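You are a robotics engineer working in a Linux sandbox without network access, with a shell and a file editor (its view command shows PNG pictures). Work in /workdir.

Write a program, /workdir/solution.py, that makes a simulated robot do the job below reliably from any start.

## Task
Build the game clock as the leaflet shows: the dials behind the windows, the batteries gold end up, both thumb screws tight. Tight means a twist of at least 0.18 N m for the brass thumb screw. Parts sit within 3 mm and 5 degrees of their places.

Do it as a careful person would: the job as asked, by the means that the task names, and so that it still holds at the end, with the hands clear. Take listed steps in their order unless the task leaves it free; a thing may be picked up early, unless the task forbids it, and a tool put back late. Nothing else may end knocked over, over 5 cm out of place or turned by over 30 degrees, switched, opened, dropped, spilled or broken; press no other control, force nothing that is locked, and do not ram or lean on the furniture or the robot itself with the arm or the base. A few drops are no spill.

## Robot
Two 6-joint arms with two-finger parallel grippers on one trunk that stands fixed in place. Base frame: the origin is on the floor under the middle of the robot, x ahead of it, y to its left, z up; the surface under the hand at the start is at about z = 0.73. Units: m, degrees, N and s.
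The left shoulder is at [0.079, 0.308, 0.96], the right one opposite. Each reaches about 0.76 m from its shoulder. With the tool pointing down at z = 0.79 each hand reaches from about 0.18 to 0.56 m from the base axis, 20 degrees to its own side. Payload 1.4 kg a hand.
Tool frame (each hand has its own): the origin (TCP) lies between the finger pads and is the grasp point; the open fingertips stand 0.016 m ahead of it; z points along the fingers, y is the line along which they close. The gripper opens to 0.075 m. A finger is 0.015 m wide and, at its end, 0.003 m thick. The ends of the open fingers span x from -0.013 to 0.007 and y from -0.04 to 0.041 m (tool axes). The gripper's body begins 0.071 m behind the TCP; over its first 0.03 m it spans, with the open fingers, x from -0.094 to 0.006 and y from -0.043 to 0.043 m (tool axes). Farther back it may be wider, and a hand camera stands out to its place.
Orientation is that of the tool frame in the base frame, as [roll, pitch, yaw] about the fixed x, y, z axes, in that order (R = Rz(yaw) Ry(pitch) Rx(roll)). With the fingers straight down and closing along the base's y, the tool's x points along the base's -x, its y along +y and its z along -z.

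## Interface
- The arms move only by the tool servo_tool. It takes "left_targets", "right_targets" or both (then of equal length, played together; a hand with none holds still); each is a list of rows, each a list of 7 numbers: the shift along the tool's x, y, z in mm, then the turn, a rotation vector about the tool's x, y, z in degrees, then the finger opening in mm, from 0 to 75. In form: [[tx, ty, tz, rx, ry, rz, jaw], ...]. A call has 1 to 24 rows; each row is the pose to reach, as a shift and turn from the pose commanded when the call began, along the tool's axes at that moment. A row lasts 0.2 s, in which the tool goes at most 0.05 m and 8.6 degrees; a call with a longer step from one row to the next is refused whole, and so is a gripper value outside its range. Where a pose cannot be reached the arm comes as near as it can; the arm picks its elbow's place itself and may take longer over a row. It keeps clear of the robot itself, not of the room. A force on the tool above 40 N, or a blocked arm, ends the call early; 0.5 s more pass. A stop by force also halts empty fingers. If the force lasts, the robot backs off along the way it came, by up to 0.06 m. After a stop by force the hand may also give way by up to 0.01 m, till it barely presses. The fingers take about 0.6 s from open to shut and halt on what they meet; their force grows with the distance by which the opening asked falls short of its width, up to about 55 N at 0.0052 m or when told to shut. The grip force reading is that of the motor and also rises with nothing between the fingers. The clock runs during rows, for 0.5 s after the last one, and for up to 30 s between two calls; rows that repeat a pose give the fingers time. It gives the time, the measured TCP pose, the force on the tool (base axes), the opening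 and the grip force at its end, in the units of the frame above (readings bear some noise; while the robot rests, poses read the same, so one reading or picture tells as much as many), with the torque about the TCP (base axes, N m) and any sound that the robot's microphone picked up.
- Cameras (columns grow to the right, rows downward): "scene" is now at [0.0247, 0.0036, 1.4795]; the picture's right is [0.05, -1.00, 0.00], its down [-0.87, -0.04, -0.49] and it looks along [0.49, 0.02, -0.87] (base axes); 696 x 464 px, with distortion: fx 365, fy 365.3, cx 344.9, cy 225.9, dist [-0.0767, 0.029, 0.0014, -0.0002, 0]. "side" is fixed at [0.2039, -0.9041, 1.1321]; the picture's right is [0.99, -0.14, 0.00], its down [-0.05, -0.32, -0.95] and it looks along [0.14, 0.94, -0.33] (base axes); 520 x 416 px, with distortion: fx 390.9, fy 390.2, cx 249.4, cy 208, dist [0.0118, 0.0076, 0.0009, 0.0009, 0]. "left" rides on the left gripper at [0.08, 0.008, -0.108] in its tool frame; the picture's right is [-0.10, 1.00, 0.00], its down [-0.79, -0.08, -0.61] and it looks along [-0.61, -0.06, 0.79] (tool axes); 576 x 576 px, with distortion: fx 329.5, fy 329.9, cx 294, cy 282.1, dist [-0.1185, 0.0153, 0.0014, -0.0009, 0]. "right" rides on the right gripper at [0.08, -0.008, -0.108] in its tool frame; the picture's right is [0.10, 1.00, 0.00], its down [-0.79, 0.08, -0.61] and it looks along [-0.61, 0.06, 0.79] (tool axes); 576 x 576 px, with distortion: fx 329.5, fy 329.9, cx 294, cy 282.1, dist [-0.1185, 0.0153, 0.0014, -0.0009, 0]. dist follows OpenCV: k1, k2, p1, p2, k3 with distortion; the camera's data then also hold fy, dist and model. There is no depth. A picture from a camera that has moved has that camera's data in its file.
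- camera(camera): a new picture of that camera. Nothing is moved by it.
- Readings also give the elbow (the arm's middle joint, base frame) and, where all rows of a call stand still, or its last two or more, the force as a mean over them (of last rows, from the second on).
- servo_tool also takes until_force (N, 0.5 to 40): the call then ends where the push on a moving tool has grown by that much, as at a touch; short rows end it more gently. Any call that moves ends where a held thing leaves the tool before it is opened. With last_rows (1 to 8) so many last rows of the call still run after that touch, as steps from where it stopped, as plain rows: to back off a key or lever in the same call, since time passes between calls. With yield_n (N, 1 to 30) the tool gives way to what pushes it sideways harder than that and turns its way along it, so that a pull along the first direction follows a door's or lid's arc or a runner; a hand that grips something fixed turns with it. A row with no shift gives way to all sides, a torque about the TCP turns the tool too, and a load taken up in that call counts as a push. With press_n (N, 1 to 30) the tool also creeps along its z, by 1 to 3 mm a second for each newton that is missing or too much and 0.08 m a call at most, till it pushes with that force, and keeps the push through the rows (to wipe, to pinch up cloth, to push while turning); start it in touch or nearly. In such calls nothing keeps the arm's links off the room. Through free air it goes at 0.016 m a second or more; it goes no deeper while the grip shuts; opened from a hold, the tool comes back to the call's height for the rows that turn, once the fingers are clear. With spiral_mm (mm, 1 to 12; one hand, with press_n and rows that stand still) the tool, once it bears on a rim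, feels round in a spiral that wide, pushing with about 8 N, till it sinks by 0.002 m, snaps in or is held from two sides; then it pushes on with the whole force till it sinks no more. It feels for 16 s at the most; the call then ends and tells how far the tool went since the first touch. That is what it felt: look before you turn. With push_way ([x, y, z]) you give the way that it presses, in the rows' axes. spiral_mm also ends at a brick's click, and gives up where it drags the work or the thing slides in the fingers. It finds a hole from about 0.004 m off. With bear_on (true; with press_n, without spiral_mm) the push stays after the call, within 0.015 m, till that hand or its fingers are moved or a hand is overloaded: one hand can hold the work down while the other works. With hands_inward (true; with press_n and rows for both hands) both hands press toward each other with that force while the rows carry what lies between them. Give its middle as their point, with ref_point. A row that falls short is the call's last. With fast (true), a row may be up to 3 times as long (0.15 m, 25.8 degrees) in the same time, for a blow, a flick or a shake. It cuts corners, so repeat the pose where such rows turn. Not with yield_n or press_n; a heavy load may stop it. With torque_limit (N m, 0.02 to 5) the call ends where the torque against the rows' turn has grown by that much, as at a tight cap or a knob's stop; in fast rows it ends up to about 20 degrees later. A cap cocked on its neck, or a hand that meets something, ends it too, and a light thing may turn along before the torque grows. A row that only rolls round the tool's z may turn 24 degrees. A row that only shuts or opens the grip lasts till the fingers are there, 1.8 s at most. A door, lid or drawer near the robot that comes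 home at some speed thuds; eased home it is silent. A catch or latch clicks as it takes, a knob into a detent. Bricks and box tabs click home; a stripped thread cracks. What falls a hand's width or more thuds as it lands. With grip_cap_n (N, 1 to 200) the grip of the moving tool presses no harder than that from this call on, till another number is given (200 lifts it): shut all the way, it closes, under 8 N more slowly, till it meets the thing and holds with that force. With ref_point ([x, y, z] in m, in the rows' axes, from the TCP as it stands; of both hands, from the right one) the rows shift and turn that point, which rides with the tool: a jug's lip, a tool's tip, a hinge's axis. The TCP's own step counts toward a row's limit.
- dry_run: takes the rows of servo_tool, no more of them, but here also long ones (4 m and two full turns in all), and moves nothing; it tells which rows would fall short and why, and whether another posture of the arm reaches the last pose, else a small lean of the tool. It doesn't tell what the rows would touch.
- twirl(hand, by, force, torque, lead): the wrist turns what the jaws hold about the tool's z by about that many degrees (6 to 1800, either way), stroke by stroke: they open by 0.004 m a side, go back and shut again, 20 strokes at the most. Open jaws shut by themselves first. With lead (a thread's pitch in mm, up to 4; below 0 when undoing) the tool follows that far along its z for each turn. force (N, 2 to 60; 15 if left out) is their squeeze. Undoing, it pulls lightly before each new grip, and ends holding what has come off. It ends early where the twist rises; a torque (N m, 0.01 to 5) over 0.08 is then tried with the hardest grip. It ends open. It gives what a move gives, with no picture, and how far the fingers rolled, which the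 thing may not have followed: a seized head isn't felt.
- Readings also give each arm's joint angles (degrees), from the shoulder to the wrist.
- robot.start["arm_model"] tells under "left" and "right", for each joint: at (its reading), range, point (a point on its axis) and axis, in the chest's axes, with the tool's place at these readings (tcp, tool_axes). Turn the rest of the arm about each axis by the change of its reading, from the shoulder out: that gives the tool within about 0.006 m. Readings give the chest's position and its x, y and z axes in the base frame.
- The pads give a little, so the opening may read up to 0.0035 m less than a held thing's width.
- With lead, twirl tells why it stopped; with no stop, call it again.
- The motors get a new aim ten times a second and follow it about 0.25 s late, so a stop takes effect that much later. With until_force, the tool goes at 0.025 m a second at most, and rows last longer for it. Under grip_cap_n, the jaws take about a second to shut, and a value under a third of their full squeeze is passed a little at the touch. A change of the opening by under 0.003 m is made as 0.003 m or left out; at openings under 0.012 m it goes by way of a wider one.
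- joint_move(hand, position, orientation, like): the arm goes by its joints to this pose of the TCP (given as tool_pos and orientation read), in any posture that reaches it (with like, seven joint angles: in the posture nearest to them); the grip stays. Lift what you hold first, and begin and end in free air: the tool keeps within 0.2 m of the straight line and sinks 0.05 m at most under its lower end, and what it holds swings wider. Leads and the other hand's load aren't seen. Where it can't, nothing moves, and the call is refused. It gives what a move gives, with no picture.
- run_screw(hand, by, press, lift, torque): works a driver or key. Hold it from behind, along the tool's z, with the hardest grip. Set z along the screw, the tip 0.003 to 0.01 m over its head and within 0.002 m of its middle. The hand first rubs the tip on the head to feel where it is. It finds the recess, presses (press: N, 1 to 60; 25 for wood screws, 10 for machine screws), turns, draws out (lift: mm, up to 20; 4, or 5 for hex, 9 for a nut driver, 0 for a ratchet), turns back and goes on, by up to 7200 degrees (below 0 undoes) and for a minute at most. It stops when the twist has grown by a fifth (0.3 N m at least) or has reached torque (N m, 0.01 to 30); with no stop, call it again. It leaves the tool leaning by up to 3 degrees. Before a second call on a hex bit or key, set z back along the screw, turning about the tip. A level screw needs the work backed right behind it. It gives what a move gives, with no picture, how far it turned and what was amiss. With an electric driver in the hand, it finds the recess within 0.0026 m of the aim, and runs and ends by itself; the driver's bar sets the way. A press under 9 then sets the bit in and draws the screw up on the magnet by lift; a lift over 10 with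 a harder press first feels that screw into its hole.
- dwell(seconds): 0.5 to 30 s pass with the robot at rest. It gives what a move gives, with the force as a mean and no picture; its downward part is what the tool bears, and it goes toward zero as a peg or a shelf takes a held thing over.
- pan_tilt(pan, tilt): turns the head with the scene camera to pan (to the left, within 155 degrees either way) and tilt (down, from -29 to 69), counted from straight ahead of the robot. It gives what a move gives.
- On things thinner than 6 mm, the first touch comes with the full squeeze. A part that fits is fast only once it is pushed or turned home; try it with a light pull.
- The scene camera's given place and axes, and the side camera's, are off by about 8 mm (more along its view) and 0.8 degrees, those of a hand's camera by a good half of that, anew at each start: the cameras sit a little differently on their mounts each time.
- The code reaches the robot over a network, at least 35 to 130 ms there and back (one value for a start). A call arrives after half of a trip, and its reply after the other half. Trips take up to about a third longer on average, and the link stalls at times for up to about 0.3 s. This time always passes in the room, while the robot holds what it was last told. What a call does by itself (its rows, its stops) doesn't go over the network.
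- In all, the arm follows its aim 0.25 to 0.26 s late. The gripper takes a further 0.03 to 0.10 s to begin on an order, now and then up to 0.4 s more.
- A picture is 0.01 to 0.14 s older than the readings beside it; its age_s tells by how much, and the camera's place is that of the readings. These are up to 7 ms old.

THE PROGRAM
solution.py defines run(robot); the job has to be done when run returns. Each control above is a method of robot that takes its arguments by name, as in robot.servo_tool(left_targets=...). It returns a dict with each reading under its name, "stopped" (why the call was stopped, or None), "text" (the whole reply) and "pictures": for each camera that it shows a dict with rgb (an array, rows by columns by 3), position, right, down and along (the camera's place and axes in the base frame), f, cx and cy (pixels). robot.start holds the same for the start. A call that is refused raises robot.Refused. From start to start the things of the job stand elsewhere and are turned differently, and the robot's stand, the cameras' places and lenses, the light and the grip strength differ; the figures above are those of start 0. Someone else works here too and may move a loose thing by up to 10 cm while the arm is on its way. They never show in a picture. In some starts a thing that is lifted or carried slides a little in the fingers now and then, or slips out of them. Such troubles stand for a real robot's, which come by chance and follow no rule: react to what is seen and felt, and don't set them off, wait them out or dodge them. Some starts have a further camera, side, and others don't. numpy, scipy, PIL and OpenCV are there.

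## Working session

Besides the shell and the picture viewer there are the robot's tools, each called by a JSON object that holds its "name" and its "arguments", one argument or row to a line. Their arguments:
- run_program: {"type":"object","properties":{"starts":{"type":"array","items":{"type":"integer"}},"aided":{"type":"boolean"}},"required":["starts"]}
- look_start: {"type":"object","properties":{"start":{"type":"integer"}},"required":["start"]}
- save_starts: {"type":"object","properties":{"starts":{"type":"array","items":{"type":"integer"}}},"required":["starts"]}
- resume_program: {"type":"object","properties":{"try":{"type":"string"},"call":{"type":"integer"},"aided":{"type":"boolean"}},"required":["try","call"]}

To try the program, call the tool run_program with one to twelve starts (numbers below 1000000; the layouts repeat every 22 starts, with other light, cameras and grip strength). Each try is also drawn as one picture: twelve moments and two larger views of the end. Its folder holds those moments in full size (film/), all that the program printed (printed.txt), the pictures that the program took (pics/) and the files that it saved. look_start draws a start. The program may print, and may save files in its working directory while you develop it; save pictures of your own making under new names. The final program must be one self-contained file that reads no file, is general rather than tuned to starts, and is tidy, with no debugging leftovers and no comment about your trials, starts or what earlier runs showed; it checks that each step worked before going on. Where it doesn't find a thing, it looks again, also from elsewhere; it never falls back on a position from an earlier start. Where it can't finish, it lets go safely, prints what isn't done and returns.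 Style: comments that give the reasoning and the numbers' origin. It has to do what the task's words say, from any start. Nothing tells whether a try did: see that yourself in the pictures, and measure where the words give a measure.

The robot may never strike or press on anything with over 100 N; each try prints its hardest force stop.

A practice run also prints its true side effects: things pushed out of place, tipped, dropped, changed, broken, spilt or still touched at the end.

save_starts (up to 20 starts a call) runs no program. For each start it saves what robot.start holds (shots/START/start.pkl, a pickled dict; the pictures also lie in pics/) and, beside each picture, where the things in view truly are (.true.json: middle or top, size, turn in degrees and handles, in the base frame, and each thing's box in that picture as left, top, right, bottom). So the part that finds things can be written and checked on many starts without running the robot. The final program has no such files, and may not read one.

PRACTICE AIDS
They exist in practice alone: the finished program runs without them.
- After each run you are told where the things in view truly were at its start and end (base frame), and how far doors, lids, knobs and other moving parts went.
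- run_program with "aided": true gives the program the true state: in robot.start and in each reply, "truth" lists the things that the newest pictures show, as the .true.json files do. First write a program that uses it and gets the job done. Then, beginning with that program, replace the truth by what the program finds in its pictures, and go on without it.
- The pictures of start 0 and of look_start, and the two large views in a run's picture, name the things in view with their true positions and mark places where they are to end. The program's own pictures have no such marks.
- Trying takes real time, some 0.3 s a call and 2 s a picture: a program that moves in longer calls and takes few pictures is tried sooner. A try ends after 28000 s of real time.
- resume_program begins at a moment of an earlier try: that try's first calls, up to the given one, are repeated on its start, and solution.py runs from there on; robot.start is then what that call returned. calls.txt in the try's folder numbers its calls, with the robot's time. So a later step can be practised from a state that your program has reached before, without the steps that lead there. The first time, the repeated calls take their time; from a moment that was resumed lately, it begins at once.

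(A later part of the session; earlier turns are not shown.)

```bash
cd /workdir; grep -n -v "^  " runs/044_start183/log.txt | cut -c1-200 | tail -50; cat dev/why.py; cat dev/rig.py
```

```text
22:facing 14.8
23:== choosing its place | call 70 look 18 t 156 cpu 25
24:site (array([ 0.38, -0.14]), 180, []) [15.1 12.1 29.6]
25:== moving the case | call 70 look 18 t 156 cpu 56
26:case right cost 0.0 0 tilt 20/20 skew 0 t 155.5
37:== the pane (part 1) | call 93 look 24 t 225 cpu 60
38:pane left cost 4.6 0 tilt 50/50 skew 11 t 128.5
62:== the movement (part 2) | call 135 look 33 t 302 cpu 69
63:movement right cost 0.4 0 tilt 10/10 skew 0 t 234.3
82:== the movement (part 3) | call 173 look 43 t 366 cpu 77
83:movement left cost 0.9 0 tilt 20/20 skew 0 t 310.5
102:== the rocker (part 4) | call 205 look 51 t 422 cpu 81
103:rocker left cost 1.6 0 tilt 25/30 skew 0 t 422.1
118:== the battery (part 5) | call 231 look 59 t 461 cpu 88
119:battery right cost 0.3 18 tilt 10/10 skew 0 t 372.4
138:== the battery (part 6) | call 267 look 68 t 526 cpu 94
139:battery left cost 0.6 6 tilt 30/30 skew 0 t 470.9
156:== the top (part 7) | call 298 look 76 t 579 cpu 98
157:top right cost 0.1 0 tilt 10/10 skew 0 t 534.0
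172:== the black plunger (part 8) | call 329 look 85 t 624 cpu 103
173:black plunger right cost 0.4 13 tilt 30/30 skew 0 t 624.5
189:== the white plunger (part 9) | call 355 look 93 t 664 cpu 106
190:white plunger right cost 0.0 13 tilt 0/0 skew 0 t 664.3
193:Trouble: the white plunger lies otherwise than it seemed.
194:== the white plunger (part 9) | call 363 look 95 t 678 cpu 108
195:Trouble: there is no way to bring the white plunger to its place.
196:== the white plunger (part 9) | call 367 look 96 t 688 cpu 111
197:Trouble: there is no way to bring the white plunger to its place.
198:== the white plunger (part 9) | call 371 look 97 t 697 cpu 115
199:Trouble: there is no way to bring the white plunger to its place.
201:== the white plunger (part 9) | call 375 look 98 t 706 cpu 118
202:Trouble: there is no way to bring the white plunger to its place.
203:== the white plunger (part 9) | call 379 look 99 t 715 cpu 121
204:Trouble: there is no way to bring the white plunger to its place.
205:== the white plunger (part 9) | call 383 look 100 t 724 cpu 124
206:shove white plunger right [ 636. -208.  749.] by [  0. -40.   0.] tilt 40
208:== the white plunger (part 9) | call 392 look 102 t 750 cpu 129
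209:white plunger right cost 3.1 22 tilt 34/40 skew 0 t 775.4
212:Trouble: the white plunger can't be made out from above it.
214:== the white plunger (part 9) | call 418 look 109 t 802 cpu 134
215:Trouble: there is no way to bring the white plunger to its place.
218:== the white plunger (part 9) | call 425 look 111 t 816 cpu 137
219:Trouble: there is no way to bring the white plunger to its place.
220:== the white plunger (part 9) | call 429 look 112 t 824 cpu 139
221:Trouble: there is no way to bring the white plunger to its place.
222:== the white plunger (part 9) | call 436 look 114 t 840 cpu 141
223:Trouble: there is no way to bring the white plunger to its place.
224:Giving up on the white plunger (part 9).
225:Not done: the white plunger is not in; the screw is not in; the screw is not in
226:== end | call 446 look 116 t 587 cpu 143
"""why.py run[:call] kind : why a thing has no grip"""
from mock import *
def why(b,t,gone=()):
    p=b.planner;g=p.grips[t.kind];poses=alike(t.kind,t.pose());tools=poses[:,None]@g.approach
    ok=workable(tools);T=tools[ok];W=np.broadcast_to(g.opening,ok.shape)[ok];st=p.strain(T)
    print(t.kind,np.round(t.middle()*1000),'axis',np.round(t.pose()[:3,2],2),'workable',ok.sum(),'reach',np.isfinite(st).sum(0))
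    for h,hand in enumerate(b.hands):
        s=np.isfinite(st[:,h])
        if not s.any(): continue
        q=hand.arm.angles(T[s]);base=hand.clearance(q,W[s],scene=[],cap=.012,alone=True)
        pts,rad=hand.spheres(hand.arm,q,W[s])
        D={o.kind+'%d'%i:nearest(pts,rad,[(o.shape,o.pose())],.012) for i,o in enumerate(b.world.things) if o is not t and o.kind not in gone}
        tot=np.min([base]+list(D.values()),0)
        for i in np.argsort(-tot)[:4]:
            print('  ',hand.arm.name,'tilt %.0f close.z %.2f base %.1f'%(angle_between(T[s][i,:3,2],-Z)/DEG,T[s][i,2,1],base[i]*1000),{k:round(v[i]*1000,1) for k,v in D.items() if v[i]<.005})
if __name__=='__main__':
    r,*n=sys.argv[1].split(':');b=restore(cp(r,*map(int,n)))
    for t in b.world.things:
        if t.kind==sys.argv[2]: why(b,t,sys.argv[3:])
        elif t.kind in('holder',): print(t.kind,np.round(t.middle()*1000),np.round(t.pose()[:3,0],2))
"""development wrapper: logs everything for replay, saves checkpoints for resume_program"""
import sys,pickle,time,cv2,numpy as np,traceback,glob,os
sys.path.insert(0,'/workdir/dev')
import sol
from sol import *
np.set_printoptions(precision=2,suppress=True,linewidth=200)
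LOG=open('rec.pkl','wb')
def rec(*a): pickle.dump(a,LOG);LOG.flush()
def hlog(self,what,*a):
    if what=='read': rec('read',{k:v for k,v in a[0].items() if k!='pictures'})
    elif what=='look':
        p=dict(a[0]);p['rgb']=cv2.imencode('.png',p['rgb'])[1];rec('look',self.arm.name,p,[x.side.copy() for x in self.world.arms],pickle.dumps((self.world.arms,self.world.things,self.world.P[:72+6*26,:72+6*26].astype(float),self.world.pictures,self.world.case,self.world.sought)))
    else: rec(what,self.arm.name,*a)
Hand.log=hlog
class Counted:
    def __init__(s,robot,n=0): s.robot,s.n,s.start,s.Refused=robot,n,robot.start,robot.Refused
    def __getattr__(s,k):
        def f(**kw):
            s.n+=1;return getattr(s.robot,k)(**kw)
        return f
def checkpoint(b,name):
    r=b.hands[0].robot
    for h in b.hands: h.robot=None;h.reply={k:v for k,v in h.reply.items() if k!='pictures'}
    pickle.dump((b,r.n),open('c%d.pkl'%r.n,'wb'));print('== %s | call %d look %d t %.0f cpu %.0f'%(name,r.n,b.world.pictures,b.active.reply['time_s'],time.process_time()))
    for h in b.hands: h.robot=r
Builder.mark=checkpoint
def restore(robot,path):
    b,n=pickle.load(open(path,'rb'));r=Counted(robot,n) if robot else None
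    for h in b.hands: h.robot=r
    for t in b.world.things:
        t.shape=SHAPES[t.kind]
        if not hasattr(t,'speed'): t.speed,t.track=np.zeros(3),None
    if not hasattr(b.world,'time'): b.world.time=max(h.reply['time_s'] for h in b.hands)
    if not hasattr(b,'placed'): b.placed=b.world.case is not None and b.site is None
    old=b.seats;b.planner=Planner(b.world,b.hands);b.seats=b.planner.seats
    for s,o in zip(b.seats,old): s.thing,s.twist=o.thing,o.twist
    for h in b.hands: h.balks=getattr(h,'balks',0)
    b.vain=getattr(b,'vain',0);b.scout.lure=getattr(b.scout,'lure',1.);b.shoves=getattr(b,'shoves',4);b.world.astray=set();b.world.excused=getattr(b.world,'excused',None) or []
    return b
def begin(robot):
    rec('start',robot.start)
    return Builder(Counted(robot))
def inventory(b):
    for t in b.world.things:
        T=t.pose();print('  ',t.kind,t.belief,np.round(t.middle()*1000),'yaw %.0f tilt %.0f'%(np.arctan2(T[1,0],T[0,0])/DEG,angle_between(T[:3,2],Z)/DEG))
def quiet(f):
    def g(*a):
        out=sys.stdout;sys.stdout=open('log.txt','w',buffering=1)
        try: f(*a)
        except Exception: traceback.print_exc(file=sys.stdout);print('CRASH')
        sys.stdout=out;L=open('log.txt').read().splitlines();T={}
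        for l in L:
            if l.startswith(('Trouble','Giving','The ','CRASH')): T[l[:90]]=T.get(l[:90],0)+1
        print(' | '.join('%dx %s'%(n,l.replace('Trouble: ','')) for l,n in T.items())[:600])
    return g
@quiet
def whole(robot):
    b=begin(robot);b.attempt(b.survey);inventory(b);b.build();b.finish();checkpoint(b,'end')
@quiet
def onward(robot,path):
    b=restore(robot,path);b.build();b.finish();checkpoint(b,'end')
@quiet
def some(robot,table):
    """table: (checkpoint, number of moves); the one whose time matches is taken"""
    def when(p): return max(h.reply['time_s'] for h in pickle.load(open(p,'rb'))[0].hands)
    path,n=min(((f'/workdir/runs/{p}.pkl',n) for p,n in table),key=lambda e:abs(when(e[0])-robot.start['time_s']))
    print(path,when(path),robot.start['time_s']);b=restore(robot,path)
    for _ in range(n):
        name,move=b.next_step()
        if not name: break
        b.mark(name);b.attempt(move)
    checkpoint(b,'end');print('The last:',b.next_step()[0])
```

```bash
cd /workdir/dev; sed -n 186,224p ../runs/044_start183/log.txt | cut -c1-200; cat mock.py; python why.py 044_start183:363 "white plunger"; python why.py 044_start183:429 "white plunger"; cat vw.py
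```

```text
  hold True False case True [0.0, 0.0, 0.1, 0.0, -0.2, 0.0]
  depth [-2.5, -0.0, -2.4, -0.1, 0.6, 0.0]
  seated True False 3 [0.1, 0.1, -1.6, -0.1, 0.2, 0.0]
== the white plunger (part 9) | call 355 look 93 t 664 cpu 106
white plunger right cost 0.0 13 tilt 0/0 skew 0 t 664.3
  look 0 True False [0.2, -0.0, 0.0, -0.0, -0.0, -0.0]
  look 1 True False [-26.0, -82.6, 53.6, 169.3, -60.1, -0.0]
Trouble: the white plunger lies otherwise than it seemed.
== the white plunger (part 9) | call 363 look 95 t 678 cpu 108
Trouble: there is no way to bring the white plunger to its place.
== the white plunger (part 9) | call 367 look 96 t 688 cpu 111
Trouble: there is no way to bring the white plunger to its place.
== the white plunger (part 9) | call 371 look 97 t 697 cpu 115
Trouble: there is no way to bring the white plunger to its place.
  anchor [-0.1, -1.9, 0.7, 0.2, 0.0, 0.1]
== the white plunger (part 9) | call 375 look 98 t 706 cpu 118
Trouble: there is no way to bring the white plunger to its place.
== the white plunger (part 9) | call 379 look 99 t 715 cpu 121
Trouble: there is no way to bring the white plunger to its place.
== the white plunger (part 9) | call 383 look 100 t 724 cpu 124
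shove white plunger right [ 636. -208.  749.] by [  0. -40.   0.] tilt 40
  anchor [-0.6, 2.7, 0.4, -0.4, -0.2, 0.2]
== the white plunger (part 9) | call 392 look 102 t 750 cpu 129
white plunger right cost 3.1 22 tilt 34/40 skew 0 t 775.4
  look 1 False False [0.0, 0.0, 0.0, 0.0, 0.0, 0.0]
  look 2 False False [0.0, 0.0, 0.0, 0.0, 0.0, 0.0]
Trouble: the white plunger can't be made out from above it.
  anchor [0.5, 2.3, 2.2, -0.1, 0.1, 0.1]
== the white plunger (part 9) | call 418 look 109 t 802 cpu 134
Trouble: there is no way to bring the white plunger to its place.
  anchor [-0.9, 2.5, 1.9, -0.3, -0.0, -0.1]
  anchor [0.0, 2.4, 0.4, -0.3, -0.1, 0.1]
== the white plunger (part 9) | call 425 look 111 t 816 cpu 137
Trouble: there is no way to bring the white plunger to its place.
== the white plunger (part 9) | call 429 look 112 t 824 cpu 139
Trouble: there is no way to bring the white plunger to its place.
== the white plunger (part 9) | call 436 look 114 t 840 cpu 141
Trouble: there is no way to bring the white plunger to its place.
Giving up on the white plunger (part 9).
"""mock.py run [checkpoint] : plays the job from a checkpoint with an ideal arm and perfect sight"""
from rr import *
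import re
def ideal():
    def send(self,aims,**o):
        self.calls=getattr(self,'calls',0)+1+len(aims)//24;self.reply['time_s']+=.2*len(aims)+.6
        self.aim=aims[-1]
    def follow(self,path,free=True,**o):
        path=np.array(path)
        if room(path).min() < -DEG: raise Trouble("a move is out of reach")
        send(self,list(path));self.arm.q=path[-1].copy();self.reply[self.arm.name+'_ft_torque']=[0,0,.5 if o.get('torque_limit') or len(path)==1 else 0]
        return np.zeros(6)
    def grip(self,w,**o):
        self.jaw=w;self.arm.width=w if w else getattr(self,'want',0)
    def look(self):
        w=self.world;w.pictures+=1
        for t in w.things: t.seen,t.hidden,t.belief=w.pictures,False,4
    Hand.send,Hand.follow,Hand.grip,Hand.look=send,follow,grip,look
    Hand.sync=lambda s:None;Hand.command=lambda s,q:True
    i0=Carry.__init__
    def init(s,w,m,t): i0(s,w,m,t);m.hand.want=m.width
    Carry.__init__=init
    t0=Twirl.__init__
    def tinit(s,*a): t0(s,*a);s.hand.want=.022
    Twirl.__init__=tinit
    Builder.seek=lambda s,seats:not s.missing(seats)
    Builder.PATIENCE=5
    s0=Builder.shove
    def shove(s,t,gone=()):
        plan=s.planner.shove(t,gone);T=t.pose();r=s0(s,t,gone)
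        if r:
            d=(plan[2]-plan[1])[:3,3];n=s.world.add(t.kind,shifted(T,d-unit(d)*.008),spread(1,1));n.belief=4
        else: print('no shove for',t.kind)
        return r
    Builder.shove=shove
def restore(path):
    b,n=pickle.load(open(path,'rb'))
    for t in b.world.things:
        t.shape=SHAPES[t.kind]
        if not hasattr(t,'speed'): t.speed,t.track=np.zeros(3),None
    b.world.time=0
    if not hasattr(b,'placed'): b.placed=b.world.case is not None and b.site is None
    old=b.seats;b.planner=Planner(b.world,b.hands);b.seats=b.planner.seats
    for s,o in zip(b.seats,old): s.thing,s.twist=o.thing,o.twist
    for h in b.hands: h.balks=getattr(h,'balks',0)
    b.vain=getattr(b,'vain',0);b.scout.lure=getattr(b.scout,'lure',1.);b.shoves=getattr(b,'shoves',4);b.world.astray=set();b.world.excused=getattr(b.world,'excused',None) or []
    return b
def cp(run,n=None):
    d=glob.glob(f'/workdir/runs/{run}*')[0] if not os.path.isdir(f'/workdir/runs/{run}') else f'/workdir/runs/{run}'
    return d+'/c%d.pkl'%(n or min(int(re.findall(r'c(\d+).pkl',f)[0]) for f in glob.glob(d+'/c*.pkl')))
if __name__=='__main__':
    ideal();verbose='v' in sys.argv
    if not verbose:
        s0=sol.say;sol.say=lambda *a:None if str(a[0]).startswith('  ') else s0(*a)
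    for r in [a for a in sys.argv[1:] if a!='v']:
        r,*n=r.split(':');b=restore(cp(r,*map(int,n)));t=time.time();print('#####',r,compare(b.world,int(r.split('start')[1]),False))
        for x in b.world.things: x.belief=max(x.belief,2)
        if not n: b.site,b.placed=None,False
        b.build();b.finish();print('cpu %.0f'%(time.time()-t))
holder [309. 220. 741.] [0. 1. 0.]
holder [ 309. -381.  741.] [ 0.  1. -0.]
white plunger [ 637. -207.  749.] axis [ 0.  0. -1.] workable 720 reach [ 0 98]
   right tilt 30 close.z -0.00 base 3.2 {}
   right tilt 40 close.z 0.00 base 2.1 {}
   right tilt 40 close.z 0.00 base 2.1 {}
   right tilt 40 close.z 0.00 base 2.1 {}
white plunger [708.  69. 739.] axis [0.38 0.88 0.28] workable 548 reach [38  0]
   left tilt 47 close.z 0.28 base 0.0 {}
   left tilt 52 close.z 0.28 base 0.0 {'pane holder7': np.float64(0.1)}
   left tilt 52 close.z 0.28 base 0.0 {'pane holder7': np.float64(1.5)}
   left tilt 52 close.z 0.28 base 0.0 {'pane holder7': np.float64(1.2)}
holder [309. 220. 741.] [0. 1. 0.]
holder [ 309. -381.  741.] [ 0.  1. -0.]
white plunger [ 628. -234.  749.] axis [ 0. -0. -1.] workable 720 reach [  0 116]
   right tilt 20 close.z -0.00 base 4.0 {}
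   right tilt 30 close.z -0.00 base 3.2 {}
   right tilt 30 close.z 0.00 base 3.2 {}
   right tilt 30 close.z -0.00 base 2.9 {}
"""vw.py run idx... : re-digests logged looks from their snapshots. idx may be n or n:x0,y0,size (crop)"""
from rr import *
def looks(run): return [x for x in load(run) if x[0]=='look']
def redo(x,log=True):
    w=World.__new__(World);w.arms,w.things,P,w.pictures,w.case,w.sought=pickle.loads(x[4]);arms,things=w.arms,w.things
    for t in things:
        t.shape=SHAPES[t.kind]
        if not hasattr(t,"speed"): t.speed,t.track=np.zeros(3),None
    w.time=0
    w.P=np.zeros((72+240,)*2);w.P[:len(P),:len(P)]=P;w.ground=Ground(arms);w.rng=np.random.default_rng(0);w.excused=[];w.ground.inside+=1;w.astray=set(os.environ.get('ASTRAY','').split(','))-{''}
    if log: w.note=lambda arm,view,k,f,tag:f and print('     %s %s sc %.2f sup %.2f ag %.2f sp %.2f sh %.2f st %.1f/%.1f'%(k,tag,f.score,f.support,f.agree,f.spill,f.share,*f.dev),f.motion/np.repeat((MM,DEG),3))
    a=w.arms[x[1]=='right'];p=pic(x[2]);return w,a,w.digest(a,p),p
def tile(ims,n=3):
    ims=ims+[0*ims[0]]*(-len(ims)%n) if len(ims)>n else ims
    return np.vstack([np.hstack(ims[i:i+n]) for i in range(0,len(ims),n)])
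if __name__=='__main__':
    L=looks(sys.argv[1]);print(len(L),'looks');ims=[];raw='raw' in sys.argv;quiet='q' in sys.argv
    for s in sys.argv[2:]:
        if s in('raw','q'): continue
        i,*c=s.split(':');print('look',i);w,a,v,p=redo(L[int(i)],not quiet)
        x0,y0,n=map(int,c[0].split(',')) if c else (0,0,576);k=576/n
        im=cv2.resize(bright(p['rgb'],v.exposure),None,fx=k,fy=k,interpolation=cv2.INTER_CUBIC) if raw else draw(w,a,v,p['rgb'],k)
        ims.append(cv2.resize(im[int(y0*k):int(y0*k)+(576 if c else 480),int(x0*k):int(x0*k)+576],(576,576 if c else 480)))
    save('a',tile(ims))
```

```bash
cd /workdir; ls runs/044_start183 | head -60; cat src/20_kinematics.py; cat src/45_arm.py
```

```text
c135.pkl
c173.pkl
c205.pkl
c231.pkl
c267.pkl
c298.pkl
c329.pkl
c355.pkl
c363.pkl
c367.pkl
c371.pkl
c375.pkl
c379.pkl
c383.pkl
c392.pkl
c418.pkl
c425.pkl
c429.pkl
c436.pkl
c446.pkl
c70.pkl
c93.pkl
calls.txt
film
film.png
log.txt
pics
printed.txt
rec.pkl
solution.py
# ----------------------------------------------------------------------------- kinematics
# The chain of robot.start["arm_model"], restated with zero angles where the upper arm stands
# upright, the forearm level and the fingers point down.

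UPPER_ARM, FOREARM, WRIST_DROP = 0.264, np.array([0.245, 0, 0.06]), 0.074
JOINTS = (((0, 0, 0), Z), ((0.02, 0, 0), Y), (UPPER_ARM * Z, Y), (FOREARM, Y),
          (-WRIST_DROP * Z, X), ((0, 0, 0), Z))
FLANGE = pose(np.diag([-1.0, 1, -1]), (-0.044, 0, -0.1663))
LOW = np.array([-148, -88, -88, -178, -88, -118]) * DEG
HIGH = np.array([173, 118, 85, -2, 88, 118]) * DEG


def chain(base, q):
    """The frames of the six joints and of the tool, for joint angles (..., 6)."""
    frames = [base]
    for j, (offset, axis) in enumerate(JOINTS):
        frames.append(frames[-1] @ pose(about(axis, q[..., j]), offset))
    return frames[1:] + [frames[-1] @ FLANGE]


def solve(base, tool):
    """Joint angles (elbow up) for tool poses; NaN where the arm is too short."""
    wrist = inv(base) @ tool @ inv(FLANGE)
    p = wrist[..., :3, 3]
    q1 = np.arctan2(p[..., 1], p[..., 0])
    R = about(Z, -q1) @ wrist[..., :3, :3]
    pitch = np.arctan2(R[..., 0, 2], R[..., 2, 2])
    out = np.hypot(p[..., 0], p[..., 1]) - JOINTS[1][0][0] + WRIST_DROP * np.sin(pitch)
    up = p[..., 2] + WRIST_DROP * np.cos(pitch)
    fore = norm(FOREARM)
    cosine = (out ** 2 + up ** 2 - UPPER_ARM ** 2 - fore ** 2) / (2 * UPPER_ARM * fore)
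    bend = np.arccos(np.where(np.abs(cosine) <= 1, cosine, np.nan))
    q2 = np.arctan2(out, up) - np.arctan2(fore * np.sin(bend), UPPER_ARM + fore * np.cos(bend))
    q3 = bend - np.arctan2(FOREARM[0], FOREARM[2])
    return np.stack([q1, q2, q3, pitch - q2 - q3, -np.arcsin(np.clip(R[..., 1, 2], -1, 1)),
                     np.arctan2(R[..., 1, 0], R[..., 1, 1])], -1)


def jacobian(frames):
    """Motion of the tool per joint, as (velocity of the base origin, spin) in base axes."""
    axes = np.stack([F[..., :3, :3] @ axis for F, (_, axis) in zip(frames, JOINTS)], -2)
    points = np.stack([F[..., :3, 3] for F in frames[:6]], -2)
    return np.swapaxes(np.concatenate([np.cross(points, axes), axes], -1), -1, -2)


def levers(frames, point, force):
    """The torque on each joint of a force that acts at a point."""
    return np.einsum("...ij,...i->...j", jacobian(frames),
                     np.concatenate([np.broadcast_to(force, point.shape), np.cross(point, force)], -1))


def room(q):
    """How far the joints are from their limits; the elbow's limit is the stretched arm."""
    stretch = q[..., 2] + np.arctan2(FOREARM[0], FOREARM[2])
    least = np.minimum(np.minimum(q - LOW, HIGH - q).min(-1), stretch - 12 * DEG)
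    return np.nan_to_num(least, nan=-1.0)
# ------------------------------------------------------------------------ model of an arm

# A finger in the tool frame (mm), measured with the other hand's camera. At each z: the x of
# its slanted far edge and its thickness; the edge near the camera runs straight along z.
FINGER = np.array([(16, -6, 2.5), (0, -19, 4.5), (-12, -30, 7), (-35, -53, 14.5), (-46, -72, 19),
                   (-52, -94, 22), (-59, -94, 25)]) * MM
FINGER_NEAR = 6.5 * MM


def finger(z):
    return (np.interp(-z, -FINGER[:, 0], FINGER[:, k]) for k in (1, 2))


class Arm:
    """Where an arm truly is, from its readings and from the errors found so far.

    The errors come in six groups of six. For each joint: a fixed offset, sag in proportion
    to the hand's lever, play that falls to the side of the last motion, and a drift that
    takes up the rest and is forgotten as the arm moves on. Then the small displacements of
    the arm's base and of the camera on its mount.
    """
    # The pitch and the lean of the wrist give the most: 2 to 3 degrees for 0.3 m of lever.
    USUAL = np.array([[0] * 6, (0, 0.35, -0.05, 1.9, 2.7, 0), (-0.15, -0.04, 0, -0.01, -0.03, -0.04)]
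                     + [[0] * 6] * 3) * DEG
    DOUBT = np.r_[np.array([0.6, 0.5, 0.6, 2.8, 2, 2.2, 0.01, 0.15, 0.15, 0.6, 0.7, 1,
                            0.03, 0.03, 0.03, 0.04, 0.04, 0.04, 0.12, 0.12, 0.12, 0.2, 0.2, 0.2]) * DEG,
                  np.sqrt(np.diag(spread(1.5, 0.2))), np.sqrt(np.diag(spread((4, 4, 6.5), 0.4)))]

    def __init__(self, name, slot, start):
        self.name, self.slots = name, slice(slot, slot + 36)
        points = np.add(start["arm_model"][name]["point"], start["chest position"])
        self.base = pose(p=np.round((*points[0, :2], points[1, 2]), 3))
        self.errors, self.side, self.q = self.prior()[0], np.zeros(6), None
        self.read(start)
        picture = start["pictures"][name]
        axes = Rotation.from_matrix(np.c_[picture["right"], picture["down"], picture["along"]])
        self.mount = inv(chain(self.base, self.q)[-1]) @ pose(axes.as_matrix(), picture["position"])
        self.lens, self.gauged = Lens(picture), []

    def prior(self):
        """The errors' mean and covariance at the start.

        The fingertips are read to some mm though the wrist is off by degrees. So the readings
        must count from a base that is set to make up for offsets and sag as well as it can,
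        over the middle of the arm's range; its displacement follows from them.
        """
        tips = pose(FLANGE[:3, :3], self.base[:3, 3] + grid((0.3, 0.44), (-0.1, 0.1), (-0.17, -0.07)))
        q = solve(self.base, tips)
        J, at_tips = jacobian(chain(self.base, q)), np.array([adjoint(inv(tip))[:3] for tip in tips])
        misses = at_tips @ np.concatenate([J, J * self.lever(q)[:, None]], 2)
        mix = np.eye(36)
        mix[24:30, :12] = -np.linalg.lstsq(np.vstack(at_tips) @ adjoint(self.base), np.vstack(misses), rcond=None)[0]
        return (mix @ self.USUAL.ravel()).reshape(6, 6), mix * self.DOUBT ** 2 @ mix.T

    def read(self, reply):
        """Takes the motors' angles from the tool's pose, which is given more finely than they."""
        R = Rotation.from_euler("xyz", reply[self.name + "_orientation"], degrees=True).as_matrix()
        q = solve(self.base, pose(R, reply[self.name + "_tool_pos"]))
        if np.isnan(q).any():
            mirror = -1 if self.name == "left" else 1
            q = (np.delete(reply[self.name + "_joint angles"], 2) - (0, 0, 90, 90, 90, 0)) * DEG
            q *= (mirror, 1, 1, 1, -mirror, -mirror)
        self.q, self.width = q, max(reply[self.name + "_width"], 0)

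    def lever(self, q):
        frames = chain(self.base, q)
        return levers(frames, apply(frames[-1], (-0.04, 0, -0.1)), -Z / 0.3)

    def bend(self, q, side):
        offset, sag, play, drift = self.errors[:4]
        return offset + sag * self.lever(q) + play * side + drift

    def frames(self, q=None, side=0):
        """The true frames at these motor angles, or as the arm stands."""
        if q is None:
            q, side = self.q, self.side
        return chain(self.base @ nudge(self.errors[4]), q + self.bend(q, side))

    def tool(self, q=None, side=0):
        return self.frames(q, side)[-1]

    def angles(self, tool, side=0):
        """The motor angles that bring the tool to these true poses."""
        q = solve(self.base @ nudge(self.errors[4]), tool)
        known = np.nan_to_num(q)
        return q - self.bend(known - self.errors[0], side)

    def eye(self):
        return self.mount @ nudge(self.errors[5])

    def camera(self):
        return self.tool() @ self.eye()

    def sway(self, camera=False):
        """The motion of the tool or the camera, in base axes, for each of the errors."""
        J = jacobian(self.frames())
        return np.hstack([J, J * self.lever(self.q), J * self.side, J, adjoint(self.base),
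                          adjoint(self.camera()) * camera])

    def mask(self, width, margin):
        """The pixels that the hand covers; below the fingers' roots nothing is of use."""
        mask = np.zeros(self.lens.size[::-1], np.uint8)
        for side in (-1, 1):
            rings = [[(x, side * (width / 2 + y), z) for x in (far, FINGER_NEAR) for y in (0, thick)]
                     for z, far, thick in FINGER]
            rings = self.lens.project(apply(inv(self.eye()), np.array(rings))).round().astype(np.int32)
            for pair in zip(rings, rings[1:]):
                hull = cv2.convexHull(np.vstack(pair))
                cv2.fillConvexPoly(mask, hull, 1)
                cv2.polylines(mask, [hull], True, 1, 2 * margin + 1)
        root = self.lens.project(apply(inv(self.eye()), (FINGER_NEAR, 0, FINGER[-1, 0])))
        mask[int(root[1]) - 15:] = mask[:3] = mask[:, :3] = mask[:, -3:] = 1
        return mask > 0

    def finger_marks(self, T):
        """The outline of the fingertips, as marks for View.align; T is the tool in the camera."""
        z = np.linspace(14, -10, 13) * MM
        far, thick = finger(z)
        points, across = [], []
        for side in (-1, 1):
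            outer = np.c_[0 * z + FINGER_NEAR, side * (self.width / 2 + thick), z]
            inner = np.c_[far, 0 * z + side * self.width / 2, z]
            tip = np.array([FINGER_NEAR, side * (self.width / 2 + FINGER[0, 2] / 2), FINGER[0, 0]])
            lines = [(outer, side * Y), (tip + np.outer(np.linspace(-0.4, 0.4, 5), Y * MM), Z)]
            for line, outward in lines + [(inner, -side * Y)] * (self.width > 0.03):
                way = unit(np.cross(line - inv(T)[:3, 3], np.gradient(line, axis=0)))
                points.append(line)
                across.append(way * np.sign(way @ outward)[:, None])
        points = np.vstack(points)
        step = PAINT_MIX[COLOURS.index("table")] - PAINT_MIX[COLOURS.index("dark")]
        return points, np.vstack(across), step + 0 * points, np.zeros(len(points), bool)
```

```bash
cd /workdir/dev; python vw.py 044_start183 93 94 95 99 101 107 raw q; cat ../runs/044_start183/printed.txt | tail -5
```

```text
116 looks
look 93
look 94
look 95
look 99
look 101
look 107
1x the white plunger lies otherwise than it seemed. | 9x there is no way to bring the white plunger to its place. | 1x the white plunger can't be made out from above it. | 1x Giving up on the white plunger (part 9).
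```

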